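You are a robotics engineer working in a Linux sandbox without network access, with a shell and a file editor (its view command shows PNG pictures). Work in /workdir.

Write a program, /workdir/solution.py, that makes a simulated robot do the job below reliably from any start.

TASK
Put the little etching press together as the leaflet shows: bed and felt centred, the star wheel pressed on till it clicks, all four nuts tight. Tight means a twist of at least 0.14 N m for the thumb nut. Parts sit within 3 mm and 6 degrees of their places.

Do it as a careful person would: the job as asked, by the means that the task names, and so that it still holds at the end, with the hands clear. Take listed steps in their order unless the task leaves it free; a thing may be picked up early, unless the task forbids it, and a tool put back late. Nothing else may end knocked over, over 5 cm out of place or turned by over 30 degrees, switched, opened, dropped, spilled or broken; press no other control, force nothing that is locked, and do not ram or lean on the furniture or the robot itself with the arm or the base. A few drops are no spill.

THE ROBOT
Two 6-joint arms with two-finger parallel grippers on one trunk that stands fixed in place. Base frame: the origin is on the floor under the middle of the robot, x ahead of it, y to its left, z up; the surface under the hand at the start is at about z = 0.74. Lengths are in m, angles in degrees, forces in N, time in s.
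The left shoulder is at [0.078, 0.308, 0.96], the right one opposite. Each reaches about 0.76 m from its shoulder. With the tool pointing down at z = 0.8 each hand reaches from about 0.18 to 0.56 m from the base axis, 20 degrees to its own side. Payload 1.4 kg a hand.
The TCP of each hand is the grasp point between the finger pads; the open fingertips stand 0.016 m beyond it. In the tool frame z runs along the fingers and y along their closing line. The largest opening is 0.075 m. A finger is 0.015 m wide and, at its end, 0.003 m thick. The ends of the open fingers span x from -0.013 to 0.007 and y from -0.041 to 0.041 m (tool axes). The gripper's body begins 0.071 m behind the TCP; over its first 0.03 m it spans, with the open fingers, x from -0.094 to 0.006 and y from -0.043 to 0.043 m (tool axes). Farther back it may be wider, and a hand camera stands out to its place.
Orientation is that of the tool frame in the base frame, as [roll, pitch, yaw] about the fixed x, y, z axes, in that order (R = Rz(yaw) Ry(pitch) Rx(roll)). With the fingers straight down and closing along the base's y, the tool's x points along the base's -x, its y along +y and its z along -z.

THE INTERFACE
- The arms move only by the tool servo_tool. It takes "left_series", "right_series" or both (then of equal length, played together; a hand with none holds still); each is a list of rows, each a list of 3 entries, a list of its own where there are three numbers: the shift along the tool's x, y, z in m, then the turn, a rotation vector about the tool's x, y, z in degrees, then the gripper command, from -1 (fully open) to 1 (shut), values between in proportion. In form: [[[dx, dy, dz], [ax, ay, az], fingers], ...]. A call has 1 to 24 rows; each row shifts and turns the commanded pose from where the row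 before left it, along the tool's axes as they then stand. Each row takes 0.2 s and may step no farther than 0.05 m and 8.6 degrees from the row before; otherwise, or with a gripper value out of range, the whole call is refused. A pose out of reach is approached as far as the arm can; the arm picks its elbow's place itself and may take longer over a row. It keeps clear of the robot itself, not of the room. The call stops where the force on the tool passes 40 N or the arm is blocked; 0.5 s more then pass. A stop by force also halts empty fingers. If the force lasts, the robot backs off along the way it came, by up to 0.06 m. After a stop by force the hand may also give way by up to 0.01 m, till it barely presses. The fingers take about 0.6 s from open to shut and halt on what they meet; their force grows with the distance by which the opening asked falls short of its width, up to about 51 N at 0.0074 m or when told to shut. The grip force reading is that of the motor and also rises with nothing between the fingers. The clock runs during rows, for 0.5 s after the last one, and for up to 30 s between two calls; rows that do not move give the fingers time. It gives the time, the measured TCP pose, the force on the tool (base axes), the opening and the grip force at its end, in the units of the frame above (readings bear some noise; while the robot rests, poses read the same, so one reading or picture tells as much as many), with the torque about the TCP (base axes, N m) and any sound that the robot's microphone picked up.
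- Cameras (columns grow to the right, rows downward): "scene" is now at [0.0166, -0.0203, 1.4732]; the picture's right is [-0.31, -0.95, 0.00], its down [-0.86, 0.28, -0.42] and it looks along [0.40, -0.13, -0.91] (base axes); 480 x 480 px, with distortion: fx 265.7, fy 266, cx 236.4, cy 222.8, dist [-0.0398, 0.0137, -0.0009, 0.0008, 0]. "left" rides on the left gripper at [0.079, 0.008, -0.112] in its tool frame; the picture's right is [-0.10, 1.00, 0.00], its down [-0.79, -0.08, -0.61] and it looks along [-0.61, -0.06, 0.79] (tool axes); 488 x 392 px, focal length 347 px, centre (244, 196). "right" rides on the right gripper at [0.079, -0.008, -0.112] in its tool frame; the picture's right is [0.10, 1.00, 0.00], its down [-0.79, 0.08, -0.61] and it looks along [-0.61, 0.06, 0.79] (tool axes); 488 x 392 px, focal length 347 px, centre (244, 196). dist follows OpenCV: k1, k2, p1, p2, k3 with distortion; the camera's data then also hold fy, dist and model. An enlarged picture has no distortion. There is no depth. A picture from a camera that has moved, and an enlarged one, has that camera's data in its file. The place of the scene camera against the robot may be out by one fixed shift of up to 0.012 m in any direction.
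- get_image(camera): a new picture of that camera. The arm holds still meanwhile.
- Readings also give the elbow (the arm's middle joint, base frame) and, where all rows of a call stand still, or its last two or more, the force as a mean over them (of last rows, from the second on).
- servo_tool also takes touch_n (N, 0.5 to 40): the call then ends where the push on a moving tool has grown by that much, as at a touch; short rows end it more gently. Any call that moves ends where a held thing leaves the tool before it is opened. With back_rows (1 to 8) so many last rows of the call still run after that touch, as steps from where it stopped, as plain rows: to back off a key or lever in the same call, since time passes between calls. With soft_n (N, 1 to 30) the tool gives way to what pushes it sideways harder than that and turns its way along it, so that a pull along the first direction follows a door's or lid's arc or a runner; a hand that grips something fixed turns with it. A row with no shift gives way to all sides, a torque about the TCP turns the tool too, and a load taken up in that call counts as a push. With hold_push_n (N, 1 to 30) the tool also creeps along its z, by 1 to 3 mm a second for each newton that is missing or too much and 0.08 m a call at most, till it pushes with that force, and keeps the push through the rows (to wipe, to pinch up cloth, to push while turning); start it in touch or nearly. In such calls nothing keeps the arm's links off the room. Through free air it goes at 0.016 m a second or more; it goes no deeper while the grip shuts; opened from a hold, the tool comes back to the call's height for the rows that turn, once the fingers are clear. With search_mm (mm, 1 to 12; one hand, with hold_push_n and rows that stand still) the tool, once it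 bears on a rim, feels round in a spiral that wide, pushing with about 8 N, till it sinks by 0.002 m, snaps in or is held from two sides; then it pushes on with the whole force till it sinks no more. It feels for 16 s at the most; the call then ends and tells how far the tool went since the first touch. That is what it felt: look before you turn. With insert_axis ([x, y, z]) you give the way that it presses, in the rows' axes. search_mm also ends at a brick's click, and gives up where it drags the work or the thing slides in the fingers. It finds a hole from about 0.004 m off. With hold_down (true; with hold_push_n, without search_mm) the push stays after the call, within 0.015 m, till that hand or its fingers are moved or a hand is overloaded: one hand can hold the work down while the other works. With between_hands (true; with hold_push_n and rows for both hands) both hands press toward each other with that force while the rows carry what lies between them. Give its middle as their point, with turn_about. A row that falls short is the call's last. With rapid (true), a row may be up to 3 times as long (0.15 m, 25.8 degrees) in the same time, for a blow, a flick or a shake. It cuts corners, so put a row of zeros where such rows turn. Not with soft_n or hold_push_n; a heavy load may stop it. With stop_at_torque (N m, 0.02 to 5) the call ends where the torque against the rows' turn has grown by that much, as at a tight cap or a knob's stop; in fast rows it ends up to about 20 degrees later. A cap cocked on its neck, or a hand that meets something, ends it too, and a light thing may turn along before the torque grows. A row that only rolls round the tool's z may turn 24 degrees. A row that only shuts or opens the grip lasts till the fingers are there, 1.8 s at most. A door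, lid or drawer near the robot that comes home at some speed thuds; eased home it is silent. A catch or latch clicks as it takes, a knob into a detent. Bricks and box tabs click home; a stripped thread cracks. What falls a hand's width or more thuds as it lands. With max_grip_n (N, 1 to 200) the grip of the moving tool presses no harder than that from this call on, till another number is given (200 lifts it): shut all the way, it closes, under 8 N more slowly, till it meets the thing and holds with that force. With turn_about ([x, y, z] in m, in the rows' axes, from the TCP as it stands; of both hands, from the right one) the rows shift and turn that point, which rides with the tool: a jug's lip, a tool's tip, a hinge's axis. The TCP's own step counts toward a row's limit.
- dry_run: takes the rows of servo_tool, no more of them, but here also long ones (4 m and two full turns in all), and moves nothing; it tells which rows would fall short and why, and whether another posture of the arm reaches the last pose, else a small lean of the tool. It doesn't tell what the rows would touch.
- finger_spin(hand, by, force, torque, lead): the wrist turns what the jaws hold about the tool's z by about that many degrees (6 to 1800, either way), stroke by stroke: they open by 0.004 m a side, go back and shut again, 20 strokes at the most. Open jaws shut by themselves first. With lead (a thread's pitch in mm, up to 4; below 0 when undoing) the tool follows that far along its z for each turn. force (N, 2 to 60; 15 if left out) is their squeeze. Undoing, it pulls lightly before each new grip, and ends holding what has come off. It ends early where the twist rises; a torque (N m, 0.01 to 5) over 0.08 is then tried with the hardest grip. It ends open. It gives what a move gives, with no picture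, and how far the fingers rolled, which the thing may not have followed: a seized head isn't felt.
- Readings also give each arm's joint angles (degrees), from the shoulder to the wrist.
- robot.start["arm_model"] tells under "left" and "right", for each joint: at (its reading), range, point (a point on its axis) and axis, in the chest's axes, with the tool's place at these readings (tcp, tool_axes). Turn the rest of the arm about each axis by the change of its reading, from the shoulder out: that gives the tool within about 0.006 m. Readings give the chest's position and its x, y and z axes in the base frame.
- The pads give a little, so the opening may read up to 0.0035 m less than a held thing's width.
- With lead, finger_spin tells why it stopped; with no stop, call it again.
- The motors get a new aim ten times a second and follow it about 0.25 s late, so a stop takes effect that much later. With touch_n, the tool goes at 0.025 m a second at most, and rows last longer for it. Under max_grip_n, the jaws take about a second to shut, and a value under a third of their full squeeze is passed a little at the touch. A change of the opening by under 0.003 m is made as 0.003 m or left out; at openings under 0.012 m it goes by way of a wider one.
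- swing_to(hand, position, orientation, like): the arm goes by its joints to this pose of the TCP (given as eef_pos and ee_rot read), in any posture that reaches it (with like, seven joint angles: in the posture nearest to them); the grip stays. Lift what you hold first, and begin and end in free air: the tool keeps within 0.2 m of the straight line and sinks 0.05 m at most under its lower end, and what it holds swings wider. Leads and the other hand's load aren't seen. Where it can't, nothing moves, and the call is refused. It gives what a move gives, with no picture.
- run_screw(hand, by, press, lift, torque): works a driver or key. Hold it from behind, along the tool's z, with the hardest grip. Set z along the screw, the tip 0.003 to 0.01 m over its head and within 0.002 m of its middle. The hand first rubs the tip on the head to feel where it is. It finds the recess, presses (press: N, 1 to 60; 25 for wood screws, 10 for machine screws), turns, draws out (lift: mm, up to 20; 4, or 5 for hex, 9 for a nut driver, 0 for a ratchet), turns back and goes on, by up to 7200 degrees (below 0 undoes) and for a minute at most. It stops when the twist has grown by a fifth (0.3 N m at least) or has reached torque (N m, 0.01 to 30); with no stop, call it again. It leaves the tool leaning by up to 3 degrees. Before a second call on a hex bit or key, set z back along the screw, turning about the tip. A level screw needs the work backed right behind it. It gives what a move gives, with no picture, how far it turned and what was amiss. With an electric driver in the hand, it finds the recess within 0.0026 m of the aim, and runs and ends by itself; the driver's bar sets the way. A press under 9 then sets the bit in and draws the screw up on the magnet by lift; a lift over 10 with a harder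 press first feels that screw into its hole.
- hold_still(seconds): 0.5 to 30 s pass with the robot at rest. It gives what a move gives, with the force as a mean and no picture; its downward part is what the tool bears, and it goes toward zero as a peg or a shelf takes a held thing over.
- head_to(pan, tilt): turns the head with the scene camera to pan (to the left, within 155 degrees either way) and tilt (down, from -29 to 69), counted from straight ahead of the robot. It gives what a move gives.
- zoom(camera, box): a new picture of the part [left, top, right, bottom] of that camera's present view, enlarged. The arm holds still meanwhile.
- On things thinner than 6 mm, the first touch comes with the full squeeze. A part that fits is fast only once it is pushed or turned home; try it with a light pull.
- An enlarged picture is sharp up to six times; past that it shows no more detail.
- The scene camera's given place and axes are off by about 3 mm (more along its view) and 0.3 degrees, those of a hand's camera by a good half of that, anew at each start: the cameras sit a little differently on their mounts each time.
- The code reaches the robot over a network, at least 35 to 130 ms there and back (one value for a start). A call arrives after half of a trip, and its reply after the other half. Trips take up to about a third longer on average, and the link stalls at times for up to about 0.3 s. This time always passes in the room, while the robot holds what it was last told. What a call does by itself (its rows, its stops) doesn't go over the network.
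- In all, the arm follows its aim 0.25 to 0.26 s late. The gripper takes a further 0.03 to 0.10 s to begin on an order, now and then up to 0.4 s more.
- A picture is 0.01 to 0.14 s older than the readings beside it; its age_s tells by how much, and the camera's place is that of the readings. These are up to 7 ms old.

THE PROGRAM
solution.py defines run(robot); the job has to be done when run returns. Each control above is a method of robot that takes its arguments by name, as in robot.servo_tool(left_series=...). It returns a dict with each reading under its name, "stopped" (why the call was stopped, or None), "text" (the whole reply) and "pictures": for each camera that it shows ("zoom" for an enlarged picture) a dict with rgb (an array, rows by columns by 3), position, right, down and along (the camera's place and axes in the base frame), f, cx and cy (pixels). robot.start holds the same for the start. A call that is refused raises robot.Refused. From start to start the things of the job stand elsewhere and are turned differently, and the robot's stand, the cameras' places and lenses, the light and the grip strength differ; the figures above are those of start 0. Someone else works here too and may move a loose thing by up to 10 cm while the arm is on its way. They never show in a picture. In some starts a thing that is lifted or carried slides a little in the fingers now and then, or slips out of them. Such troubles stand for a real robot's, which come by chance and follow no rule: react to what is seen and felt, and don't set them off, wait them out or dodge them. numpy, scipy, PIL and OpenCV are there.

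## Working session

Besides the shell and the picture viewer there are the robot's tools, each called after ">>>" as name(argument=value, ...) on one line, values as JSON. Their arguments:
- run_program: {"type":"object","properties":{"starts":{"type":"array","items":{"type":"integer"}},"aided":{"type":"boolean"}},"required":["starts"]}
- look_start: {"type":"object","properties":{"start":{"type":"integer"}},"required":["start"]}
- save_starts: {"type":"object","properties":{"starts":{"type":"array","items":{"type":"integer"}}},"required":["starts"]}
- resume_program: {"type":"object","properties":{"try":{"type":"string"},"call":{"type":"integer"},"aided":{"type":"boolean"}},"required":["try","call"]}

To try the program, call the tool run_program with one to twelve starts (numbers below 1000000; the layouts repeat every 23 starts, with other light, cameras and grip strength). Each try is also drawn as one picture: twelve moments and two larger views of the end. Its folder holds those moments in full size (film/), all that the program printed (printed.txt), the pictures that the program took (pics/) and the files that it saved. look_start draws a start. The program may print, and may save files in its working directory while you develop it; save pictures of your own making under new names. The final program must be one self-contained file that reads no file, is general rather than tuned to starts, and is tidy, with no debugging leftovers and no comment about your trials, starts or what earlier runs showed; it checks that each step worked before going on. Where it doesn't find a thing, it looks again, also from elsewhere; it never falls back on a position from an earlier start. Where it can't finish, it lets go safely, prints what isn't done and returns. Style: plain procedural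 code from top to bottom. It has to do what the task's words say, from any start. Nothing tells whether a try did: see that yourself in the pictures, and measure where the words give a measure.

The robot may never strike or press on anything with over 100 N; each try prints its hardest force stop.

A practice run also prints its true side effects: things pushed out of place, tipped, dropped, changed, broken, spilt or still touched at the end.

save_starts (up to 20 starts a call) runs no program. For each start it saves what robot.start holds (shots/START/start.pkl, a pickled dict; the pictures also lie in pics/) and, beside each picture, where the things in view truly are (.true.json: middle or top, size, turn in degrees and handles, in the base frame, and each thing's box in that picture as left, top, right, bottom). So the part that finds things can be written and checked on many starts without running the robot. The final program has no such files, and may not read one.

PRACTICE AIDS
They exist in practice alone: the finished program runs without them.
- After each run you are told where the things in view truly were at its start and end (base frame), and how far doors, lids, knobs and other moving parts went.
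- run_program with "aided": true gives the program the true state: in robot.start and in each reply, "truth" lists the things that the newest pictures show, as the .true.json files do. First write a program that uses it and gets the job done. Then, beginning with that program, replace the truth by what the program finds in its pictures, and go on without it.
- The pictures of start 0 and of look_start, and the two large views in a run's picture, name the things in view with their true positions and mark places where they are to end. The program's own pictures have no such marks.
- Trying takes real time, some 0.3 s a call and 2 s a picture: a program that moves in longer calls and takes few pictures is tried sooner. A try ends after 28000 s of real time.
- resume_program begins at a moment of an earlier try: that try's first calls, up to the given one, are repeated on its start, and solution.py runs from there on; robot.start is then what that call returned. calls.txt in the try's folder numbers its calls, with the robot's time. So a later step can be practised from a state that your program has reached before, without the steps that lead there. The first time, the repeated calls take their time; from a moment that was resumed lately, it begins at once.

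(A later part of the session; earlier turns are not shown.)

```bash
cd /workdir && cat src/60*.py
```

```text
# ---------------------------------------------------------------- room to move

TRUNK = make_shape([box(-80, 110, -560, 560, 700, 900), box(0, 145, -170, 170, 700, 920), rod(900 * Z, 1500 * Z, 55)]
                   + [rod([60, 300 * s, low], [60, 300 * s, high], radius)
                      for s in SIGNS for low, high, radius in ((760, 880, 102), (880, 1010, 72))], 50)


def other(arm):
    return world.arms[arm is world.arms[0]]


def carried(arm):
    """The part in a hand, with all that is mounted on it."""
    return [part for part in world.parts if arm.load and arm.load in (part, part.on)]


def shapes_of(arm):
    return [(gripper_shape(round(arm.opening)), arm.tool)] + limbs(arm, true_joints(arm))


def obstacles(arm, without=()):
    """The shapes and poses of all that an arm has to plan around, but for the table; an empty hand can make way."""
    bodies = [part for part in world.parts if part.found and part not in carried(arm)] + world.boards + world.fixtures
    things = [(body.shape, where(body)) for body in bodies if body not in without] + [(TRUNK, np.eye(4))]
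    return things + (shapes_of(other(arm)) if other(arm).load else [])


def apart(shape, poses, second, T, most):
    """How far a shape at each of the poses is from a second shape at T, up to most."""
    result = np.full(len(poses), float(most))
    M = inverse(T) @ poses
    centres = spot(M, (shape.low + shape.high) / 2)
    outside = np.maximum(second.low - centres, centres - second.high).clip(0)
    near = np.flatnonzero(norm(outside) < norm(shape.high - shape.low) / 2 + most)
    for batch in np.array_split(near, len(near) // 200 + 1) if len(near) else ():
        result[batch] = np.minimum(gap(second, apply(M[batch], shape.corners), most).min(1),
                                   gap(shape, apply(inverse(M[batch]), second.probes), most).min(1))
    return result


def clearance(shape, poses, things, most=15):
    """How far a shape at each of the poses is from the table and from the things, up to most."""
    result = np.minimum(apply(poses, shape.corners)[..., 2].min(1) - TABLE, most)
    for second, T in things:
        alive = np.flatnonzero(result > -3)
        result[alive] = np.minimum(result[alive], apart(shape, poses[alive], second, T, most))
    return result


def trunk_room(arm, tools, u):
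    """How much nearer the robot lets the hand and the wrist come to its trunk, and to postures that it has refused."""
    pitch, heading = u[..., 1:4].sum(-1) * RAD, u[..., 0] * RAD
    wrist = np.stack([np.sin(pitch) * np.cos(heading), np.sin(pitch) * np.sin(heading), np.cos(pitch)], -1)
    points = apply(tools, np.array([[90, 0, -128], [-20, 0, -60], [-44, 0, -195], -HAND]))
    points[..., 3, :] -= WRIST * wrist
    rooms = [2 * np.abs(u - barred)[..., :5].max(-1) - 12 for barred in arm.barred]
    return np.min(rooms + [(gap(TRUNK, points, 112.0) - [33, 92, 33, 66]).min(-1)], axis=0)


def leeway(arm, tools):
    """How many degrees the joints keep from their ends, or how many mm the arm from the trunk, at these poses."""
    u = solve(arm, tools)
    low, high = np.minimum(u, u - arm.error[0]), np.maximum(u, u - arm.error[0])
    ends = np.minimum(np.minimum(low - LOWEST, HIGHEST - high).min(-1), (low[..., 2] - STRAIGHT - 10) / 2)
    return np.minimum(ends, trunk_room(arm, tools, u))


def room_along(arm, joints, most=25, with_load=True):
    """The clearance of the gripper, of what it holds and of the wrist at each of the joint angles."""
    tools, second = forward(arm, joints), shapes_of(other(arm))
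    things = obstacles(arm) + ([] if other(arm).load else second)
    room = clearance(gripper_shape(round(max(arm.opening, opening_of(arm.fingers)))), tools, things, most)
    if arm.load and with_load:
        room = np.minimum(room, clearance(arm.load.shape, tools @ arm.load.T, things, most))
    for shape, poses in limbs(arm, joints)[1:]:
        room = np.minimum(room, clearance(shape, poses, second, most))
    return room


def joint_line(arm, a, b):
    """Joint angles from a to b in steps that each fit a row."""
    travel = norm(np.diff(spot(forward(arm, np.linspace(a, b, 7))), axis=0)).max() * 6
    count = int(max(travel / 22, np.abs(b - a)[[0, 4, 5]].sum() / 7.5, np.abs(b - a).max() / 7.5)) + 1
    return np.linspace(a, b, count + 1)[1:]


def raised(arm, tool, height, inward=0.0):
    """Joint angles for about this pose but higher up and drawn in, leaning outward as far as that needs."""
    out = unit((spot(tool) - SHOULDER * [1, arm.side, 1]) * [1, 1, 0])
    options = np.array([nudge(tool, np.r_[height * Z - (inward + back) * out, np.cross(out, Z) * lean])
                        for back, lean in sorted(itertools.product((0, 15, 30, 60, 90), (0, 6, 12, 20, 30)), key=sum)])
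    good = np.flatnonzero(leeway(arm, options) > 3)
    return solve(arm, options[good[0]]) if len(good) else None


def route(arm, goal):
    """Joint angles along a free way from where the arm is to a pose of the tool."""
    def route_room(joints):
        return np.minimum(room_along(arm, joints), 14 + trunk_room(arm, forward(arm, joints), joints) / 2)

    start, end = true_joints(arm), solve(arm, goal)
    wanted = min(22.0, max(6.0, 0.4 * norm(spot(goal) - spot(arm.tool))))
    at_ends = route_room(np.array([start, end])) - 0.5

    def shortfall(vias):
        stops = [start] + [via for via in vias if via is not None] + [end]
        joints = np.concatenate([joint_line(arm, a, b) for a, b in zip(stops, stops[1:])])
        tips = spot(forward(arm, joints))
        needed = np.minimum(wanted, np.minimum(at_ends[0] + 0.3 * norm(tips - spot(arm.tool)),
                                               at_ends[1] + 0.3 * norm(tips - spot(goal))))
        room = route_room(joints)
        return (needed - room).max() + 100 * (room.min() < min(1, at_ends.min())), joints

    top = max(spot(arm.tool)[2], spot(goal)[2])
    plans = [[]] + [[raised(arm, T, up + level * (top - spot(T)[2])) for T in (arm.tool, goal)]
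                    for up, level in ((30, 0), (30, 1), (70, 1), (120, 1), (170, 1))]
    plans += [[raised(arm, arm.tool, up, inward), raised(arm, arm.tool, 120, inward), raised(arm, goal, 70)]
              for inward in (40, 90) for up in (15, 50)]
    for _ in range(30):
        ups = [raised(arm, T, world.dice.uniform(20, 170)) for T in (arm.tool, goal)]
        middle = (start + end) / 2 + world.dice.normal(size=6) * [12, 12, 12, 12, 12, 20] - [0, 20, 0, 0, 0, 0]
        plans.append([ups[0], middle.clip(LOWEST + 8, HIGHEST - 8), ups[1]])
    best = (np.inf, None)
    for vias in plans:
        best = min(best, shortfall(vias), key=lambda tried: tried[0])
        if best[0] <= 0:
            break
    if best[0] > 17:
        raise Trouble(f'no free way for the {arm.name} arm')
    return best[1]


# ---------------------------------------------------------------- moving

STICTION = np.array([0.17, 0.3, 0.25, 0.5, 0.5, 0.3])


def opening_of(fingers):
    return (1 - fingers) / 2 * WIDEST


def fingers_for(opening):
    return float(np.clip(1 - 2 * opening / WIDEST, -1, 1))


def note_reply(reply):
    for arm in world.arms:
        note_joints(arm, solve(arm, tool_reading(reply, arm)))
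        arm.opening = reply[arm.name + '_opening'] * 1000
        arm.force = np.array(reply.get(arm.name + '_mean force', reply[arm.name + '_force']))
        arm.torque = np.array(reply[arm.name + '_torque'])
    world.clicked |= any('heard' in line and ('snap' in line or 'click' in line) for line in reply['text'].splitlines())
    return reply


def row_between(A, B, fingers):
    step = between(np.eye(4), inverse(A) @ B)
    return [(step[:3] / 1000).tolist(), step[3:].tolist(), float(fingers)]


def nearest_on(path, T):
    """The pose along a path that is nearest to T."""
    shares = np.linspace(0, 1, 21)[:, None]
    poses = np.concatenate([nudge(A, between(A, B) * shares) for A, B in zip(path, path[1:])])
    return poses[norm(between(poses, T)).argmin()]


def servo(aims, **options):
    """Send arms (aims holds pairs of an arm and poses, as the robot reads them) on; say if they were stopped."""
    for first in range(0, len(aims[0][1]), 24):
        paths = [(arm, [arm.aim] + list(poses[first:first + 24])) for arm, poses in aims]
        series = {arm.name + '_series': [row_between(A, B, arm.fingers) for A, B in zip(path, path[1:])]
                  for arm, path in paths}
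        reply = world.robot.servo_tool(**series, **options)
        stopped = reply['stopped'] or ('fell short' if 'short' in reply['text'] else None)
        for arm, path in paths:
            if not stopped and len(path) > 5:
                for u in solve(arm, np.array(path[1:-3])) + arm.read - solve(arm, arm.aim):
                    note_joints(arm, u)
            if stopped and "row's line" in stopped:
                arm.aim = nearest_on(path, tool_reading(reply, arm))
            else:
                arm.aim = tool_reading(reply, arm) if stopped or 'hold_push_n' in options else path[-1]
        note_reply(reply)
        for arm, _ in paths:
            if any(line.startswith(arm.name) and "robot's body" in line for line in reply['text'].splitlines()):
                arm.barred.append(true_joints(arm))
            if arm.load and arm.load is not world.base and arm.opening < arm.gripped - 6:
                lose_load(arm)
        if stopped:
            return stopped
    return None


def lose_load(arm):
    """Note that the part has slipped out of the fingers."""
    part, arm.load = arm.load, None
    restart(part, where(part), six(30, 30))
    part.found = False
    raise Trouble(f'the {part.kind} slipped out of the {arm.name} hand')


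def aims_for(arm, joints):
    """The poses to send so that the joints truly come to these angles."""
    play = np.clip(arm.play + (joints[-1] - joints[max(0, len(joints) - 4)]) / PLAY, -1, 1) if len(joints) > 1 else \
        np.clip(arm.play + (joints[-1] - true_joints(arm)) / PLAY, -1, 1)
    return forward(arm, joints - joint_error(arm, joints, play))


def in_rows(arm, poses):
    """The poses with as many in between as the size of a row calls for."""
    result = [arm.aim]
    for T in poses:
        A, step = result[-1], between(result[-1], T)
        count = int(max(norm(step[:3]) / 45, norm(step[3:]) / 8.4)) + 1
        result += list(nudge(A, step * np.arange(1, count + 1)[:, None] / count))
    return result[1:]


def travel(arm, goal):
    """Bring the tool to a pose by a free way."""
    for _ in range(3):
        if norm(between(forward(arm, arm.read), arm.aim)[:3]) > 15:
            arm.aim = forward(arm, arm.read)
        poses = in_rows(arm, aims_for(arm, route(arm, goal)))
        stopped = servo([(arm, poses + poses[-1:])])
        if not stopped:
            arm.aim = nudge(arm.aim, 0.3 * between(arm.aim, forward(arm, arm.read)))
            return
    raise Trouble(f'the {arm.name} arm was held up: {stopped}')


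def line_of(arm, goal, step):
    """The poses to send for a straight move to goal; they keep the present lead of the aim over the arm."""
    way = between(arm.tool, goal)
    count = int(max(norm(way[:3]) / step, norm(way[3:]) / min(step, 6))) + 1
    joints = solve(arm, nudge(arm.tool, way * np.arange(1, count + 1)[:, None] / count))
    return in_rows(arm, nudge(aims_for(arm, joints), between(forward(arm, arm.read), arm.aim)))


def slide(arm, goal, step=10.0, **options):
    """Move the tool straight to a pose, by so many mm a row; say if it was stopped."""
    poses = line_of(arm, goal, step)
    return servo([(arm, poses + poses[-1:])], **options)


def feel_toward(arm, goal, step, push=11):
    """Move the tool straight toward a pose until it bears on something; say whether it does."""
    way = unit(spot(goal) - spot(arm.tool))
    stopped = slide(arm, goal, step, touch_n=push)
    lag = (spot(goal) - spot(arm.tool)) @ way
    if lag > 5 and not stopped:
        servo([(arm, in_rows(arm, [shift((2 - lag) * way) @ arm.aim]))])
    return lag > (3 if stopped else 5)


def follow(arm, tools, lead=None, **options):
    """Let the fingers obey, then take the tool through poses, with the present or a given lead of the aim."""
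    lead = between(forward(arm, arm.read), arm.aim) if lead is None else lead
    poses = in_rows(arm, nudge(aims_for(arm, solve(arm, tools)), lead))
    return servo([(arm, [arm.aim] + poses + poses[-1:])], **options)


def creep(arm, stops):
    """Take the tool slowly through nearby poses, with each joint's aim ahead of it by its friction."""
    tools = []
    for A, B in zip([arm.tool] + stops, stops):
        count = int(max(norm(between(A, B)[:3]) / 2, norm(between(A, B)[3:]) / 1.5)) + 1
        tools += [*nudge(A, between(A, B) * np.arange(1, count + 1)[:, None] / count), B]
    joints, aims = solve(arm, np.array([arm.tool] + tools)), []
    lead = np.clip(solve(arm, arm.aim) - arm.read, -STICTION, STICTION)
    for before, u in zip(joints, joints[1:]):
        lead = np.clip(lead + 4 * (u - before), -STICTION, STICTION)
        aims.append(u - joint_error(arm, u, lead / STICTION) + lead)
    return servo([(arm, in_rows(arm, forward(arm, np.array(aims))))])


def steer(arm, goal, within=0.8, tries=2):
    """Make small moves until the tool is at a pose, as far as the joint readings can tell."""
    for _ in range(tries):
        miss = between(arm.tool, goal)
        if norm(miss[:3]) < within and norm(miss[3:]) < 2 * within:
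            break
        slide(arm, goal)


def plan_run_up(arm, goal, out):
    """How to come to a pose from a direction so that each joint takes up its friction and play the same way each time."""
    back = solve(arm, shift(10 * out) @ goal) - solve(arm, goal)
    back *= min(1, 2.5 / np.abs(back).max())
    sides = np.where(back < 0, -1, 1)
    return Record(back=sides * np.maximum(np.abs(back), 3 * STICTION + 2 * PLAY), lead=-sides * STICTION, count=0)


def arrive(arm, goal, run_up):
    """Back off and come to a pose, learning how far the joints trail their aims; return by how many mm it is missed."""
    joints = solve(arm, goal) + run_up.back * np.array([1, 1, 0.7, 0.45, 0.25, 0.1, 0, 0])[:, None]
    readings = joints - joint_error(arm, joints, -np.sign(run_up.back))
    servo([(arm, in_rows(arm, forward(arm, readings + run_up.lead)))])
    run_up.count += 1
    aimed = solve(arm, arm.aim)
    arm.aim = forward(arm, aimed - (aimed - arm.read - run_up.lead) / min(run_up.count, 2))
    return norm(between(arm.tool, goal)[:2])


def relax(arm):
    """Take most of the strain out of an arm that bears on something."""
    strain = between(arm.aim, forward(arm, arm.read))
    if norm(strain[:3]) > 2.5 or norm(strain[3:]) > 1.5:
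        poses = in_rows(arm, nudge(arm.aim, strain * np.array([[0.35], [0.7]])))
        servo([(arm, poses)])


def set_fingers(arm, opening, **options):
    arm.fingers = fingers_for(opening)
    return servo([(arm, [arm.aim])], **options)


def pointing(heading, pitch=0.0):
    """The tool pointing down with its camera behind it, then leaning ahead by pitch and turned to a heading."""
    return turn(Z, heading) @ turn(Y, 180 - np.asarray(pitch))


def park(arm):
    """Take an arm out of the way, to its own side."""
    goal = shift([200, 500 * arm.side, 1010]) @ pointing(40 * arm.side, 10)
    if norm(spot(arm.tool) - spot(goal)) > 30:
        travel(arm, goal)
```

```bash
cd /workdir && cat dev/ins.py; python3 dev/ins.py wheel 1 runs/03[3-9]* runs/040* 2>&1 | tail -60
```

```text
import re,sys,glob,numpy as np
kind=sys.argv[1];most=int(sys.argv[2])
for f in sorted(sum([glob.glob(f'/workdir/runs/{r}_start*/printed.txt') for r in sys.argv[3:]],[])):
    cur=None;n=0
    for l in open(f):
        l=re.sub(r' +',' ',l.strip()).replace('[ ','[')
        m=re.search(r'\] grip (\w+) (\w+) True.*hold (\[.*\]) lean (\d+)',l)
        if m: cur=m[1];n=0;head=f"{f.split('/')[3]} {m[2][0]} {m[3]}".replace('. ',' ').replace('.]',']');firstm=None
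        if cur!=kind: continue
        m=re.search(r'line_up miss (\[.*?\])',l)
        if m: lu=np.fromstring(m[1][1:-1],sep=' ');firstm=None
        m=re.search(r'measure \w+ \w+ miss (\[.*?\])',l)
        if m and firstm is None: firstm=np.fromstring(m[1][1:-1],sep=' ')
        m=re.search(r'lower (\w+) drop (\S+) miss (\[.*?\])',l)
        if m and n<most:
            e=np.fromstring(m[3][1:-1],sep=' ')
            print(head if not n else '      ',m[1][0],'up',*lu[[0,1,2,3,5]],'| end',*e[[0,1,2,3,5]]);n+=1
```

```bash
cd /workdir && python3 dev/ins.py wheel 6 033 034 035 036 037 038 039 040 2>&1 | tail -70
```

```text
033_start0 r [-5 5 31 54 131 -20] T up -0.2 15.8 0.0 0.2 0.1 | end -0.9 0.6 0.2 0.0 0.1
033_start12 r [-2 2 36 144 -60 53] T up 0.2 15.6 0.1 -0.1 0.2 | end 1.3 0.7 -0.7 0.0 0.3
033_start13 r [1 1 34 58 -140 16] F up -0.5 15.9 0.4 0.1 0.2 | end 0.9 11.8 1.9 0.6 0.2
       F up 0.3 17.1 0.2 0.1 -0.1 | end 3.3 11.7 0.0 2.2 2.8
       F up 0.6 15.9 -0.1 -0.0 -0.2 | end 4.1 11.5 -0.3 3.6 2.6
       F up 1.3 17.4 0.2 0.1 -0.2 | end 6.8 11.3 0.8 2.9 2.8
       F up -1.1 17.0 1.1 0.1 -0.0 | end 0.9 11.6 3.4 4.3 2.3
       T up 0.8 17.0 -1.6 -0.0 -0.2 | end -0.1 0.8 -0.3 -0.4 0.2
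033_start17 r [-5 5 31 54 131 -20] T up 0.3 17.1 0.3 0.1 -0.4 | end -1.0 0.5 0.3 -0.1 0.2
033_start9 r [-5 5 29 50 122 -24] T up -0.3 15.5 0.1 -0.1 0.2 | end -0.7 0.9 -0.2 -0.1 0.1
034_start0 r [-5 5 31 54 131 -20] F up 0.6 17.0 0.4 -0.2 0.1 | end 2.1 11.7 0.3 0.2 0.8
       T up -0.2 16.3 0.6 -0.0 0.0 | end 0.4 0.3 -1.2 -1.7 0.2
034_start2 r [-5 5 29 50 122 -24] T up 0.4 15.1 -0.3 0.1 -0.1 | end -0.7 1.5 -0.5 0.1 -0.0
034_start4 r [-9 -9 34 -47 113 27] F up -0.5 18.0 -0.1 0.3 -0.0 | end 1.2 11.5 5.7 0.0 -0.6
       F up 0.1 17.6 0.2 -0.0 -0.3 | end 2.5 9.0 8.4 1.8 -0.6
       T up 1.8 15.6 -0.0 -0.1 0.1 | end 0.1 3.1 2.8 1.3 -0.5
034_start5 r [-5 5 31 54 131 -20] T up 0.2 16.8 -0.7 0.1 -0.0 | end -0.0 0.5 -0.3 -0.2 -0.0
034_start6 r [8 8 31 129 53 -74] F up -0.1 16.8 0.4 0.2 0.1 | end -0.0 11.3 1.9 1.2 0.5
       T up -0.6 16.8 0.3 0.2 0.2 | end -1.3 2.1 0.6 -2.3 -2.7
034_start8 r [-5 -5 36 -144 -60 -53] T up -0.3 17.0 -0.3 -0.1 -0.1 | end -3.4 1.6 -0.3 -1.0 -3.9
037_start18 r [-8 8 31 47 113 -27] T up -0.1 17.0 -0.5 0.1 -0.1 | end 0.3 1.1 0.4 0.8 0.4
037_start20 r [-6 6 30 47 113 -27] T up 0.2 16.7 -0.4 0.0 -0.1 | end 1.3 0.1 -0.9 0.1 0.1
037_start21 r [-8 8 31 47 113 -27] F up 0.4 16.0 0.3 0.0 0.1 | end 1.9 14.2 -0.7 1.7 -0.7
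       F up -0.5 16.1 -0.5 -0.2 0.1 | end -0.3 11.5 8.1 -0.4 9.2
       T up 0.2 15.3 -0.2 -0.3 0.2 | end 0.9 -0.1 0.8 0.8 2.5
037_start22 r [5 5 31 144 60 -53] T up -0.2 16.7 0.2 0.1 -0.1 | end -1.1 0.9 -0.3 0.1 0.1
037_start23 r [-5 5 31 54 131 -20] F up 0.6 17.3 0.3 -0.2 -0.3 | end -0.8 11.5 0.4 -0.0 0.3
       T up 0.2 16.2 -0.2 0.1 -0.5 | end 0.6 1.0 -2.1 -2.1 0.1
037_start30 r [-5 5 31 54 131 -20] T up -0.0 16.1 0.1 -0.0 0.0 | end -0.0 0.4 0.8 0.1 0.1
038_start24 r [-9 -9 36 -47 113 27] T up 0.1 16.0 0.1 -0.1 -0.2 | end -1.5 -14.0 0.8 0.1 2.6
038_start26 r [-2 -2 36 -144 -60 -53] F up 0.2 16.0 -0.5 -0.0 0.1 | end -1.1 12.0 1.7 1.0 -0.5
       T up 0.8 16.1 0.0 -0.2 0.2 | end -0.2 0.3 0.2 0.2 -0.3
038_start33 r [-9 -9 36 -47 113 27] T up 0.2 16.7 -0.2 0.1 -0.2 | end 0.3 2.0 1.1 0.0 -0.6
038_start34 r [-5 5 31 54 131 -20] F up 0.1 16.3 0.3 0.1 0.0 | end 1.4 12.5 -0.9 0.0 1.5
       T up 0.4 16.3 0.4 -0.1 -0.2 | end -0.4 0.6 -1.2 0.8 0.1
038_start39 r [5 5 31 144 60 -53] F up -0.0 16.6 -0.2 -0.1 0.3 | end -0.0 12.3 0.5 0.4 1.0
       T up -0.4 17.2 -0.3 -0.2 0.3 | end 0.5 1.0 -1.0 0.7 0.2
038_start42 r [-9 -9 36 -47 113 27] F up -0.4 15.6 -0.6 0.1 0.0 | end 4.2 12.0 2.2 1.2 -0.4
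       F up -0.1 15.1 -0.2 0.1 0.1 | end 2.3 6.2 12.8 0.9 -0.4
       F up 5.1 14.9 -4.0 -0.5 0.1 | end 3.4 6.6 11.6 1.1 -0.2
       T up -2.3 15.6 -0.1 -0.2 0.4 | end 0.1 0.7 -0.2 0.5 -0.5
038_start42 r [-1 -1 34 -151 -63 -41] T up 0.1 15.9 -0.2 0.1 0.5 | end 2.0 2.2 1.0 0.3 0.9
040_start36 r [-1 -1 34 -151 -63 -41] T up 0.4 17.0 0.1 0.2 0.2 | end 0.1 1.5 0.7 0.2 -0.1
040_start37 r [-9 9 36 47 113 -27] T up -0.4 17.8 0.5 0.1 0.2 | end 0.8 0.5 0.3 -0.3 -0.2
040_start43 r [-5 5 29 50 122 -24] F up -0.5 17.0 0.4 0.1 0.2 | end -1.0 16.5 1.6 0.7 0.4
       T up 1.2 17.5 -0.3 0.1 0.1 | end -1.0 0.3 0.3 -1.0 -0.9
040_start49 r [-2 -2 36 -144 -60 -53] T up -0.3 16.7 0.5 -0.1 0.1 | end -0.5 1.3 1.1 1.1 -0.3
040_start62 r [5 5 31 144 60 -53] T up -0.4 16.8 0.2 -0.0 0.1 | end -0.1 2.4 -0.6 0.2 0.3
040_start65 r [-9 -9 36 -47 113 27] F up -0.2 16.2 -0.1 -0.1 0.1 | end 1.2 15.0 1.4 1.1 -0.5
       F up 1.6 16.5 -0.7 -0.0 0.2 | end 6.1 11.0 -12.2 -15.6 7.1
```

```bash
cd /workdir && python3 dev/ins.py block 6 037 038 039 040 2>&1 | tail -90
```

```text
037_start18 l [1 0 17 -0 -160 -0] T up -0.1 0.2 -22.9 0.0 -0.1 | end 0.1 -0.1 0.9 0.6 -0.4
037_start18 l [2 -0 17 -180 0 0] T up -0.1 0.4 -22.2 -0.0 0.1 | end 1.0 0.0 1.4 -0.0 0.1
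037_start20 l [1 0 17 -0 -160 -0] T up -0.0 0.5 -21.0 0.1 0.1 | end -0.3 -0.1 0.3 -0.4 -0.3
037_start20 l [4 -0 16 -179 0 16] T up -0.1 0.1 -22.4 0.2 0.1 | end -0.2 3.5 2.6 0.2 2.3
037_start21 l [-6 0 15 0 150 0] T up -0.2 0.5 -22.6 -0.2 0.1 | end 2.9 -0.5 -2.8 -0.3 -0.4
037_start21 l [-4 0 16 0 170 0] F up -0.2 -0.6 -22.1 -0.1 0.1 | end 0.2 -0.2 -17.2 -0.3 0.0
       T up 0.1 0.1 -21.6 -0.0 -0.1 | end 0.9 -0.2 -2.4 0.2 0.8
037_start22 l [-4 0 16 0 170 0] F up 0.1 0.3 -22.8 -0.1 -0.0 | end 0.5 -1.1 -16.6 0.4 -0.1
       T up -0.0 -0.5 -22.8 -0.3 0.3 | end -1.1 -0.1 0.7 0.2 -0.6
037_start22 l [1 -0 17 -0 -160 -0] F up 0.2 -0.5 -22.9 0.3 0.4 | end 0.2 4.4 -13.3 1.2 0.0
       F up 0.1 0.3 -22.4 0.3 -0.3 | end -0.1 -0.4 -7.9 0.3 -0.1
       F up -0.1 -1.4 -23.5 -0.0 0.1 | end -0.5 -0.6 -6.7 0.2 0.5
       T up 1.4 1.0 -22.1 0.0 -0.1 | end -0.9 -0.0 1.0 0.8 -1.1
037_start23 r [-2 0 17 0 180 0] T up 0.5 0.4 -22.2 0.3 0.0 | end -0.8 -0.1 1.6 -0.5 -0.1
037_start23 l [-13 0 17 163 -0 76] F up 0.1 -0.3 -22.4 -0.3 0.1 | end -0.2 0.5 -9.7 0.5 -0.1
       F up -0.3 -0.5 -21.5 -0.3 -0.0 | end -2.4 -1.7 -8.5 -1.0 -0.7
       T up -0.5 -1.7 -23.2 -0.1 -0.1 | end -1.2 0.1 1.6 -0.4 -0.1
037_start30 l [4 -0 16 -179 0 16] T up -0.1 0.2 -22.2 0.1 -0.2 | end -1.6 0.9 -4.4 0.1 -0.2
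038_start24 l [1 0 17 -0 -160 -0] F up 0.3 -0.5 -22.7 -0.1 0.1 | end 0.4 1.0 -6.4 -0.0 0.4
       T up 0.3 -0.2 -23.5 -0.1 0.2 | end 0.4 -0.1 0.9 -0.4 -0.1
038_start24 l [2 0 17 180 0 0] T up 0.0 0.2 -21.5 0.0 0.1 | end -1.2 0.5 2.6 -0.1 0.2
038_start33 l [-6 0 17 174 -0 47] F up 0.1 -0.4 -22.2 -0.1 -0.2 | end -0.7 -2.4 -8.8 -0.2 -0.7
       T up -0.2 -0.2 -22.2 -0.0 0.0 | end -0.5 0.5 -0.7 0.0 0.3
038_start33 l [5 0 16 -177 -0 31] T up -0.5 -0.4 -22.8 -0.2 0.0 | end -1.0 -0.1 -3.3 0.0 0.2
038_start34 l [-2 0 17 0 180 0] T up 0.2 -0.1 -24.2 -0.1 0.2 | end -1.4 -0.3 0.7 0.0 -0.0
038_start34 l [-4 0 16 0 170 -0] F up 0.1 0.3 -23.0 0.1 0.1 | end 1.4 -2.0 -17.1 0.4 -0.1
       T up 0.3 0.5 -21.2 0.1 -0.2 | end -0.8 -0.1 0.5 -0.2 -0.2
040_start36 l [-4 0 16 0 170 0] T up -0.4 0.6 -23.0 0.2 0.1 | end -0.9 -0.2 -0.9 -0.0 -0.5
040_start36 l [5 0 16 -177 -0 31] F up 0.6 -0.3 -23.1 -0.0 0.1 | end 1.3 -0.5 -18.3 -0.0 -0.1
       T up -0.5 -1.1 -24.4 0.3 0.2 | end -1.9 -0.5 -4.2 -0.1 -0.0
040_start43 l [-3 0 17 169 0 62] T up -0.1 -0.6 -22.1 0.1 0.0 | end 0.3 -1.0 0.3 -0.6 -0.0
040_start43 l [-5 0 16 0 160 0] T up -0.0 -0.0 -23.3 0.1 -0.0 | end 1.3 1.4 -6.4 0.1 -0.2
```

```bash
cd /workdir && cat dev/aid.py | head -120; for r in runs/03[3-9]* runs/040*; do grep -H -n -i "push_in\|search_mm" $r/printed.txt | cut -c1-220 | head -8; done | head -70
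```

```text
import pickle,time,os,sys
np.set_printoptions(precision=2,suppress=True,linewidth=200)
NAMES={'press base':'base','side cheek':'cheek','guide roller':'guide','long drive roller':'drive','star wheel':'wheel','press bed':'bed','press felt':'felt','black top roller':'top','pressure block':'block','bridge bar':'bridge','thumb nut':'nut'}
def draw(view,shape,T,things=(),k=1.0,img=None,col=(255,0,255)):
    if img is None: img=cv2.resize(view.rgb,None,fx=k,fy=k,interpolation=cv2.INTER_CUBIC)
    for u,v in edge_samples(shape,T,view,where(view.camera),things).uv*k-0.5: cv2.circle(img,(int(u*16),int(v*16)),8,col,-1,cv2.LINE_AA,4)
    return img
def sheet(ims,f,cols=2):
    h=max(i.shape[0] for i in ims);w=max(i.shape[1] for i in ims);M=np.zeros((h*((len(ims)+cols-1)//cols),w*cols,3),np.uint8)
    for k,i in enumerate(ims): M[k//cols*h:k//cols*h+i.shape[0],k%cols*w:k%cols*w+i.shape[1]]=i
    cv2.imwrite(f,M[...,::-1])

# ---- development logging
world.shots=[];world.calls=0
def log(*a):
    print(f"[{world.calls} t{world.now:.0f}]",*a,flush=True)
world.now=0;world.truth={}
class Spy:
    def __init__(s,r): s.r=r;s.start=r.start;s.Refused=r.Refused
    def __getattr__(s,n):
        def f(**k):
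            if world.calls>3300: print('CAP');sys.stdout.flush();raise SystemExit
            r=getattr(s.r,n)(**k);world.calls+=1;world.now=r.get('time',world.now)
            for t in r.get('truth') or []: world.truth[t['name'],t.get('id',tuple(np.round(t['centre'],2)))]=t
            if r.get('truth'): world.newest=r['truth']
            if r.get('stopped'): log('  STOP',n,r['stopped'].split('; the commanded')[0].replace('the force on the tool changed by as much as was asked','touch'))
            keys=('right joints allow','left joints allow','time:','left_','right_','chest','head pan','stopped')
            extra=[l for l in r['text'].split('\n') if l.strip() and not l.startswith(keys)]
            if n!='zoom' and extra: log('  TEXT',n,' | '.join(extra)[:400])
            return r
        return f
def snap(view,name,parts=None,k=None):
    img=None;k=k or 1.0
    img=cv2.resize(view.rgb,None,fx=k,fy=k,interpolation=cv2.INTER_CUBIC)
    for p in parts or [p for p in world.parts if p.found]:
        if (apply(inverse(where(view.camera))@where(p),p.shape.corners)[:,2]>20).all(): draw(view,p.shape,where(p),screens(p,view),k,img)
    cv2.putText(img,name,(4,16),0,.55,(255,255,0),2)
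    cv2.imwrite(f'v_{world.calls:04d}_{name.replace(" ","_")}.jpg',img[...,::-1],[1,88])
def off_truth(p):
    c=spot(where(p),(p.shape.low+p.shape.high)/2);ts=[t for t in getattr(world,'newest',[]) if NAMES.get(t['name'])==p.kind]
    if not ts: return ''
    return min((c-np.array(t['centre'])*1000 for t in ts),key=norm).round(1)
if 'sight' in globals() and __name__!='off' and 'lib' not in sys.modules:
    _sight=sight
    def sight(part,view,*a,**k):
        before=where(part);ok=_sight(part,view,*a,**k);f=part.last
        log('   see',view.camera.name,part.kind,ok,f'{f.score:.2f} n{f.amount:.0f}',f's{f.surprise:.1f} {f.step.round(1)}' if f.score else '',off_truth(part))
        return ok
    _look=look
    def look(camera,parts,*a,**k):
        r=_look(camera,parts,*a,**k);snap(world.view,camera.name+' '+parts[-1].kind,parts);return r
    _slide=slide
    def slide(arm,goal,*a,**k):
        r=_slide(arm,goal,*a,**k);log('   slide',arm.name,'miss',between(arm.tool,goal).round(1),'F',arm.force);return r

class Pk(pickle.Pickler):
    def persistent_id(s,o):
        if o is Record: return 'R'
        if isinstance(o,Spy): return 'robot'
        if o is getattr(world,'view',0) or o is getattr(world,'overview',0): return 'none'
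        for k,v in SHAPES.items():
            if o is v: return k
    def reducer_override(s,o):
        if isinstance(o,Record): return (Record,(),o.__dict__)
        return NotImplemented
class Up(pickle.Unpickler):
    def persistent_load(s,k): return Record if k=='R' else None if k in('robot','none') else SHAPES[k]
def save(name=''):
    with open(f'ck_{world.calls:04d}.pkl','wb') as f: Pk(f).dump(world.__dict__)
    log('checkpoint',name)
def restore(robot):
    if not os.path.exists('/workdir/dev/resume.txt') or robot.start['time']==0: return False
    t,n=open('/workdir/dev/resume.txt').read().split()
    world.__dict__.update(Up(open(f'/workdir/runs/{t}/ck_{int(n):04d}.pkl','rb')).load());world.robot=Spy(robot);world.calls0=world.calls
    log('restored',robot.start['time']);return True
def traced(name,show=None):
    f=globals()[name]
    def g(*a,**k):
        t0=time.process_time();r=f(*a,**k)
        log(name,show(r,*a,**k) if show else r,f'cpu{time.process_time()-t0:.0f}' if time.process_time()-t0>3 else '');return r
    globals()[name]=g
def P6(T): return between(np.eye(4),T).round(0)
if 'sight' in globals() and __name__!='off' and 'lib' not in sys.modules:
    traced('better_stances',lambda r,*k:f'{[P6(T)[[0,1,5]] for T in r[:2]]}')
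    traced('grip',lambda r,p,c:f'{p.kind} {c.arm.name} {r} cost {c.cost:.1f} open {c.arm.opening:.1f} hold {P6(c.hold)} lean {angle_between(c.arm.tool[:3,2],-Z):.0f}')
    traced('lower',lambda r,a,p,*k:f'{r} drop {p.drop} miss {seat_miss(a.load,p.seat).round(1)}')
    traced('enter',lambda r,a,p,s,side:f'{r} side {side} miss {seat_miss(a.load,p.seat).round(1)}');traced('creep',lambda r,a,s:f'{r} {between(a.tool,s[-1]).round(1)} F {a.force}');traced('follow_load',lambda r,p,v,l:f'{p.kind} {P6(p.T)}')
    traced('line_up',lambda r,a,s,*h:f'miss {seat_miss(a.load,s).round(1)}')
    traced('together',lambda r,A,H,p,*k:f'n {len(p)} {r} '+str([(between(a.tool,p[-1]@h).round(1),a.force) for a,h in zip(A,H)]))
    traced('haul',lambda r,c,p:f'miss {between(where(world.base),p[-1]).round(1)}')
    traced('put_down',lambda r,a,T:f'{P6(T)}')
    traced('release',lambda r,a,p:f'{p.number} '+str([(q.kind,seat_miss(q,SEATS[q.kind][q.number]).round(1)) for q in mounted() if q is world.latest]));traced('follow_base',lambda r,v:f'{r} {P6(world.base.T)}')
    _lg=let_go
    def let_go(a,*k): world.latest=a.load;_lg(a,*k)
    traced('draw_nearer',lambda r,p,*k:f'{r} {p.kind} {P6(where(p))}');traced('set_aside',lambda r,p,*k:f'{r} {p.kind} {P6(where(p))}');traced('register',lambda r,p,v,f:f'{p.kind} q{f.quality:.2f} {P6(where(p))}');traced('push_in',lambda r,a,*k,**kk:f'{r and r[:60]} {k} F {a.force} T {a.torque} miss {seat_miss(a.load,world.seat_now).round(1)}')
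    traced('measure',lambda r,p,s,c:(setattr(world,'seat_now',s),f'{r} {p.kind} miss {seat_miss(p,s).round(1)} in hand {P6(p.T) if is_arm(p.on) else ""}')[1])
    traced('arrive',lambda r,a,g,u:f'{between(a.tool,g).round(1)}');traced('hold_down',lambda r,a,s:f'{r} F {a.force}')
    _nr=note_reply;world.wrench=[]
    def note_reply(reply):
        r=_nr(reply)
        world.wrench.append((world.calls,bool(reply['stopped']),[(solve(a,a.aim),a.read.copy(),a.force,a.torque) for a in world.arms]))
        return r
runs/033_start13/printed.txt:686:[356 t652] push_in None (8,) F [-3.37 -8.05 -0.06] T [-0.06 -0.08  0.  ] miss [ 2.3  9.4 -1.7  5.6  0.   2.2] 
runs/033_start13/printed.txt:748:[376 t706] push_in None (8,) F [-2.86 -8.03  0.11] T [-0.12 -0.03  0.  ] miss [ 3.4  9.1 -2.2  5.8  0.   2.1] 
runs/033_start13/printed.txt:804:[391 t741] push_in None (8,) F [-2.81 -8.01 -0.23] T [-0.13  0.01 -0.01] miss [ 6.7  8.8 -1.3  6.2  0.   2.2] 
runs/033_start13/printed.txt:859:[405 t773] push_in None (8,) F [-2.7  -8.1   0.67] T [-0.02  0.    0.  ] miss [ 1.8 10.1  2.5  5.7  0.   1.9] 
runs/033_start13/printed.txt:1965:[885 t1614] push_in stopped in row 10 (left hand): it sank and bears again, or i (8,) F [-0.38  0.85  7.7 ] T [-0.05  0.    0.05] miss [ 0.4  2.1  1.  -2.5  1.1 -0. ] 
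runs/033_start17/printed.txt:1620:[726 t1237] push_in stopped in row 10 (left hand): it sank and bears again, or i (8,) F [-0.66 -1.27  5.11] T [-0.01  0.08  0.  ] miss [-4.8 -0.7 -9.6  0.6  2.5 -0.4] 
runs/034_start0/printed.txt:602:[349 t689] push_in stopped in row 10 (right hand): it sank and bears again, or  (8,) F [-0.88 -8.04 -0.06] T [0.15 0.   0.08] miss [-0.5  1.  -0.2  2.9  0.  -0.3] 
runs/034_start4/printed.txt:580:[377 t721] push_in None (8,) F [-8.96  2.36 -0.69] T [ 0.09  0.05 -0.04] miss [ 1.   6.6 11.   7.1  0.  -1.3] 
runs/034_start4/printed.txt:594:[382 t741] push_in None (8,) F [-9.99  1.37 -2.47] T [ 0.07  0.01 -0.11] miss [ 4.   7.4  4.1 -0.4  0.   1.4] 
runs/034_start4/printed.txt:650:[400 t780] push_in stopped in row 10 (right hand): it sank and bears again, or  (8,) F [-8.55  3.9   0.27] T [ 0.03  0.05 -0.07] miss [-2.7 -0.9  4.8  8.6  0.  -3.7] 
runs/034_start6/printed.txt:826:[436 t837] push_in None (8,) F [-8.57  1.06  1.3 ] T [ 0.05  0.11 -0.22] miss [-2.1  2.3 -0.9  6.7  0.   2.9] 
runs/034_start9/printed.txt:553:[323 t616] push_in stopped in row 10 (left hand): it sank and bears again, or i (8,) F [-1.27  3.38  8.73] T [-0.31  0.24  0.01] miss [-21.2   7.1 -21.6  -4.7   0.   -3. ] 
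runs/034_start9/printed.txt:565:[328 t622] TROUBLE the guide slipped out of the left hand ['g', 'push_in', 'servo', 'lose_load']
runs/037_start21/printed.txt:519:[324 t640] push_in None (8,) F [-2.93 10.36  0.7 ] T [-0.03 -0.17  0.02] miss [ 6.5  8.1 10.   8.7  0.  -2.5] 
runs/037_start21/printed.txt:576:[344 t685] push_in None (8,) F [-1.53  9.81  0.  ] T [-0.21 -0.08  0.08] miss [ 3.8 -3.5  2.8  5.3  0.  -5.5] 
runs/037_start22/printed.txt:1185:[642 t1156] push_in None (8,) F [-2.95 -0.45  8.27] T [0.   0.2  0.07] miss [-3.  -2.8 -5.8  2.   1.6 -0.1] 
runs/037_start22/printed.txt:1199:[647 t1177] push_in None (8,) F [-4.34 -0.65  8.73] T [0.01 0.1  0.07] miss [-0.7 -0.  -7.5 -0.9  0.5  0.6] 
runs/037_start22/printed.txt:1256:[667 t1219] push_in None (8,) F [-4.31 -1.14  8.07] T [-0.17 -0.04 -0.24] miss [-3.  -2.6  2.7  4.2  0.   0.6] 
runs/037_start23/printed.txt:817:[425 t804] push_in stopped in row 10 (right hand): it sank and bears again, or  (8,) F [-1.23 -0.06  3.47] T [-0.3   0.32 -0.04] miss [  2.9  -4.9 -62.9   1.3   0.   -0.6] 
runs/037_start23/printed.txt:1125:[532 t971] push_in None (8,) F [-2.77 -2.49  5.6 ] T [-0.31  0.11 -0.19] miss [-10.1 -12.  -83.4  -4.9   0.    3.7] 
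runs/037_start23/printed.txt:1533:[690 t1230] push_in stopped in row 10 (right hand): it sank and bears again, or  (8,) F [-2.69 -0.76  5.48] T [-0.12  0.04 -0.01] miss [  4.4  -1.1 -74.2   0.3   0.    0.6] 
runs/037_start23/printed.txt:2245:[952 t1635] push_in stopped in row 10 (right hand): it sank and bears again, or  (8,) F [-1.47  0.38  4.38] T [-0.26  0.3  -0.03] miss [  3.9  -2.7 -55.3   7.5   0.    0.7] 
runs/037_start23/printed.txt:2415:[1008 t1723] push_in stopped in row 10 (right hand): it sank and bears again, or  (8,) F [-1.68 -0.61  4.31] T [-0.17  0.19  0.01] miss [  1.5  -5.3 -56.    2.3   0.   -1.1] 
runs/037_start23/printed.txt:2793:[1179 t2036] push_in stopped in row 10 (right hand): it sank and bears again, or  (8,) F [-0.52 -8.49 -0.29] T [ 0.16 -0.02  0.08] miss [-0.3 -0.1 -0.3  3.2  0.  -0.9] 
runs/037_start23/printed.txt:3367:[1442 t2474] push_in stopped in row 10 (left hand): it sank and bears again, or i (8,) F [-2.56  1.56  7.75] T [0.1  0.26 0.09] miss [ 1.8  1.2 -0.9  0.5  4.9  0.8] 
runs/037_start30/printed.txt:1023:[500 t912] push_in stopped in row 10 (right hand): it sank and bears again, or  (8,) F [-2.13 -1.11  6.17] T [-0.04  0.28  0.05] miss [ 2.1  0.9 -6.5  0.2  1.5 -2.3] 
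runs/038_start33/printed.txt:1807:[1017 t1706] push_in stopped in row 10 (right hand): it sank and bears again, or  (8,) F [-2.   -0.34  5.16] T [-0.07 -0.04 -0.09] miss [ -1.   -2.6 -23.7   0.1   0.    3.2] 
runs/038_start34/printed.txt:961:[551 t941] push_in stopped in row 10 (right hand): it sank and bears again, or  (8,) F [ 3.19 -7.79 -0.43] T [0.12 0.04 0.14] miss [ 0.9  1.9 -2.9  3.4  0.   1.2] 
runs/038_start39/printed.txt:677:[389 t693] push_in stopped in row 10 (right hand): it sank and bears again, or  (8,) F [ 2.1  -7.39 -0.78] T [0.11 0.08 0.09] miss [ 1.1  2.6 -4.4  3.4  0.   0.8] 
runs/038_start42/printed.txt:671:[373 t686] push_in None (8,) F [-9.99  3.98 -1.18] T [ 0.1   0.17 -0.04] miss [ 1.3  7.8 10.8  8.9  0.  -2.2] 
runs/038_start42/printed.txt:760:[399 t734] push_in None (8,) F [-10.34   3.77  -0.69] T [ 0.08  0.07 -0.05] miss [ 4.2  7.7  9.8  9.   0.  -1.6] 
runs/040_start43/printed.txt:565:[328 t605] push_in None (8,) F [-8.14  4.46  1.48] T [ 0.03  0.04 -0.06] miss [ 0.2  2.9 -3.6  4.   0.   1.3] 
runs/040_start65/printed.txt:518:[305 t558] push_in None (8,) F [-9.26  4.44 -1.66] T [ 0.07  0.14 -0.02] miss [ 5.1  8.6 12.4  6.6  0.  -2.9] 
runs/040_start65/printed.txt:533:[310 t580] push_in None (8,) F [-9.78  5.16 -3.51] T [ 0.01  0.08 -0.02] miss [  3.    6.9  11.1 -17.2   0.    5.1] 
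```

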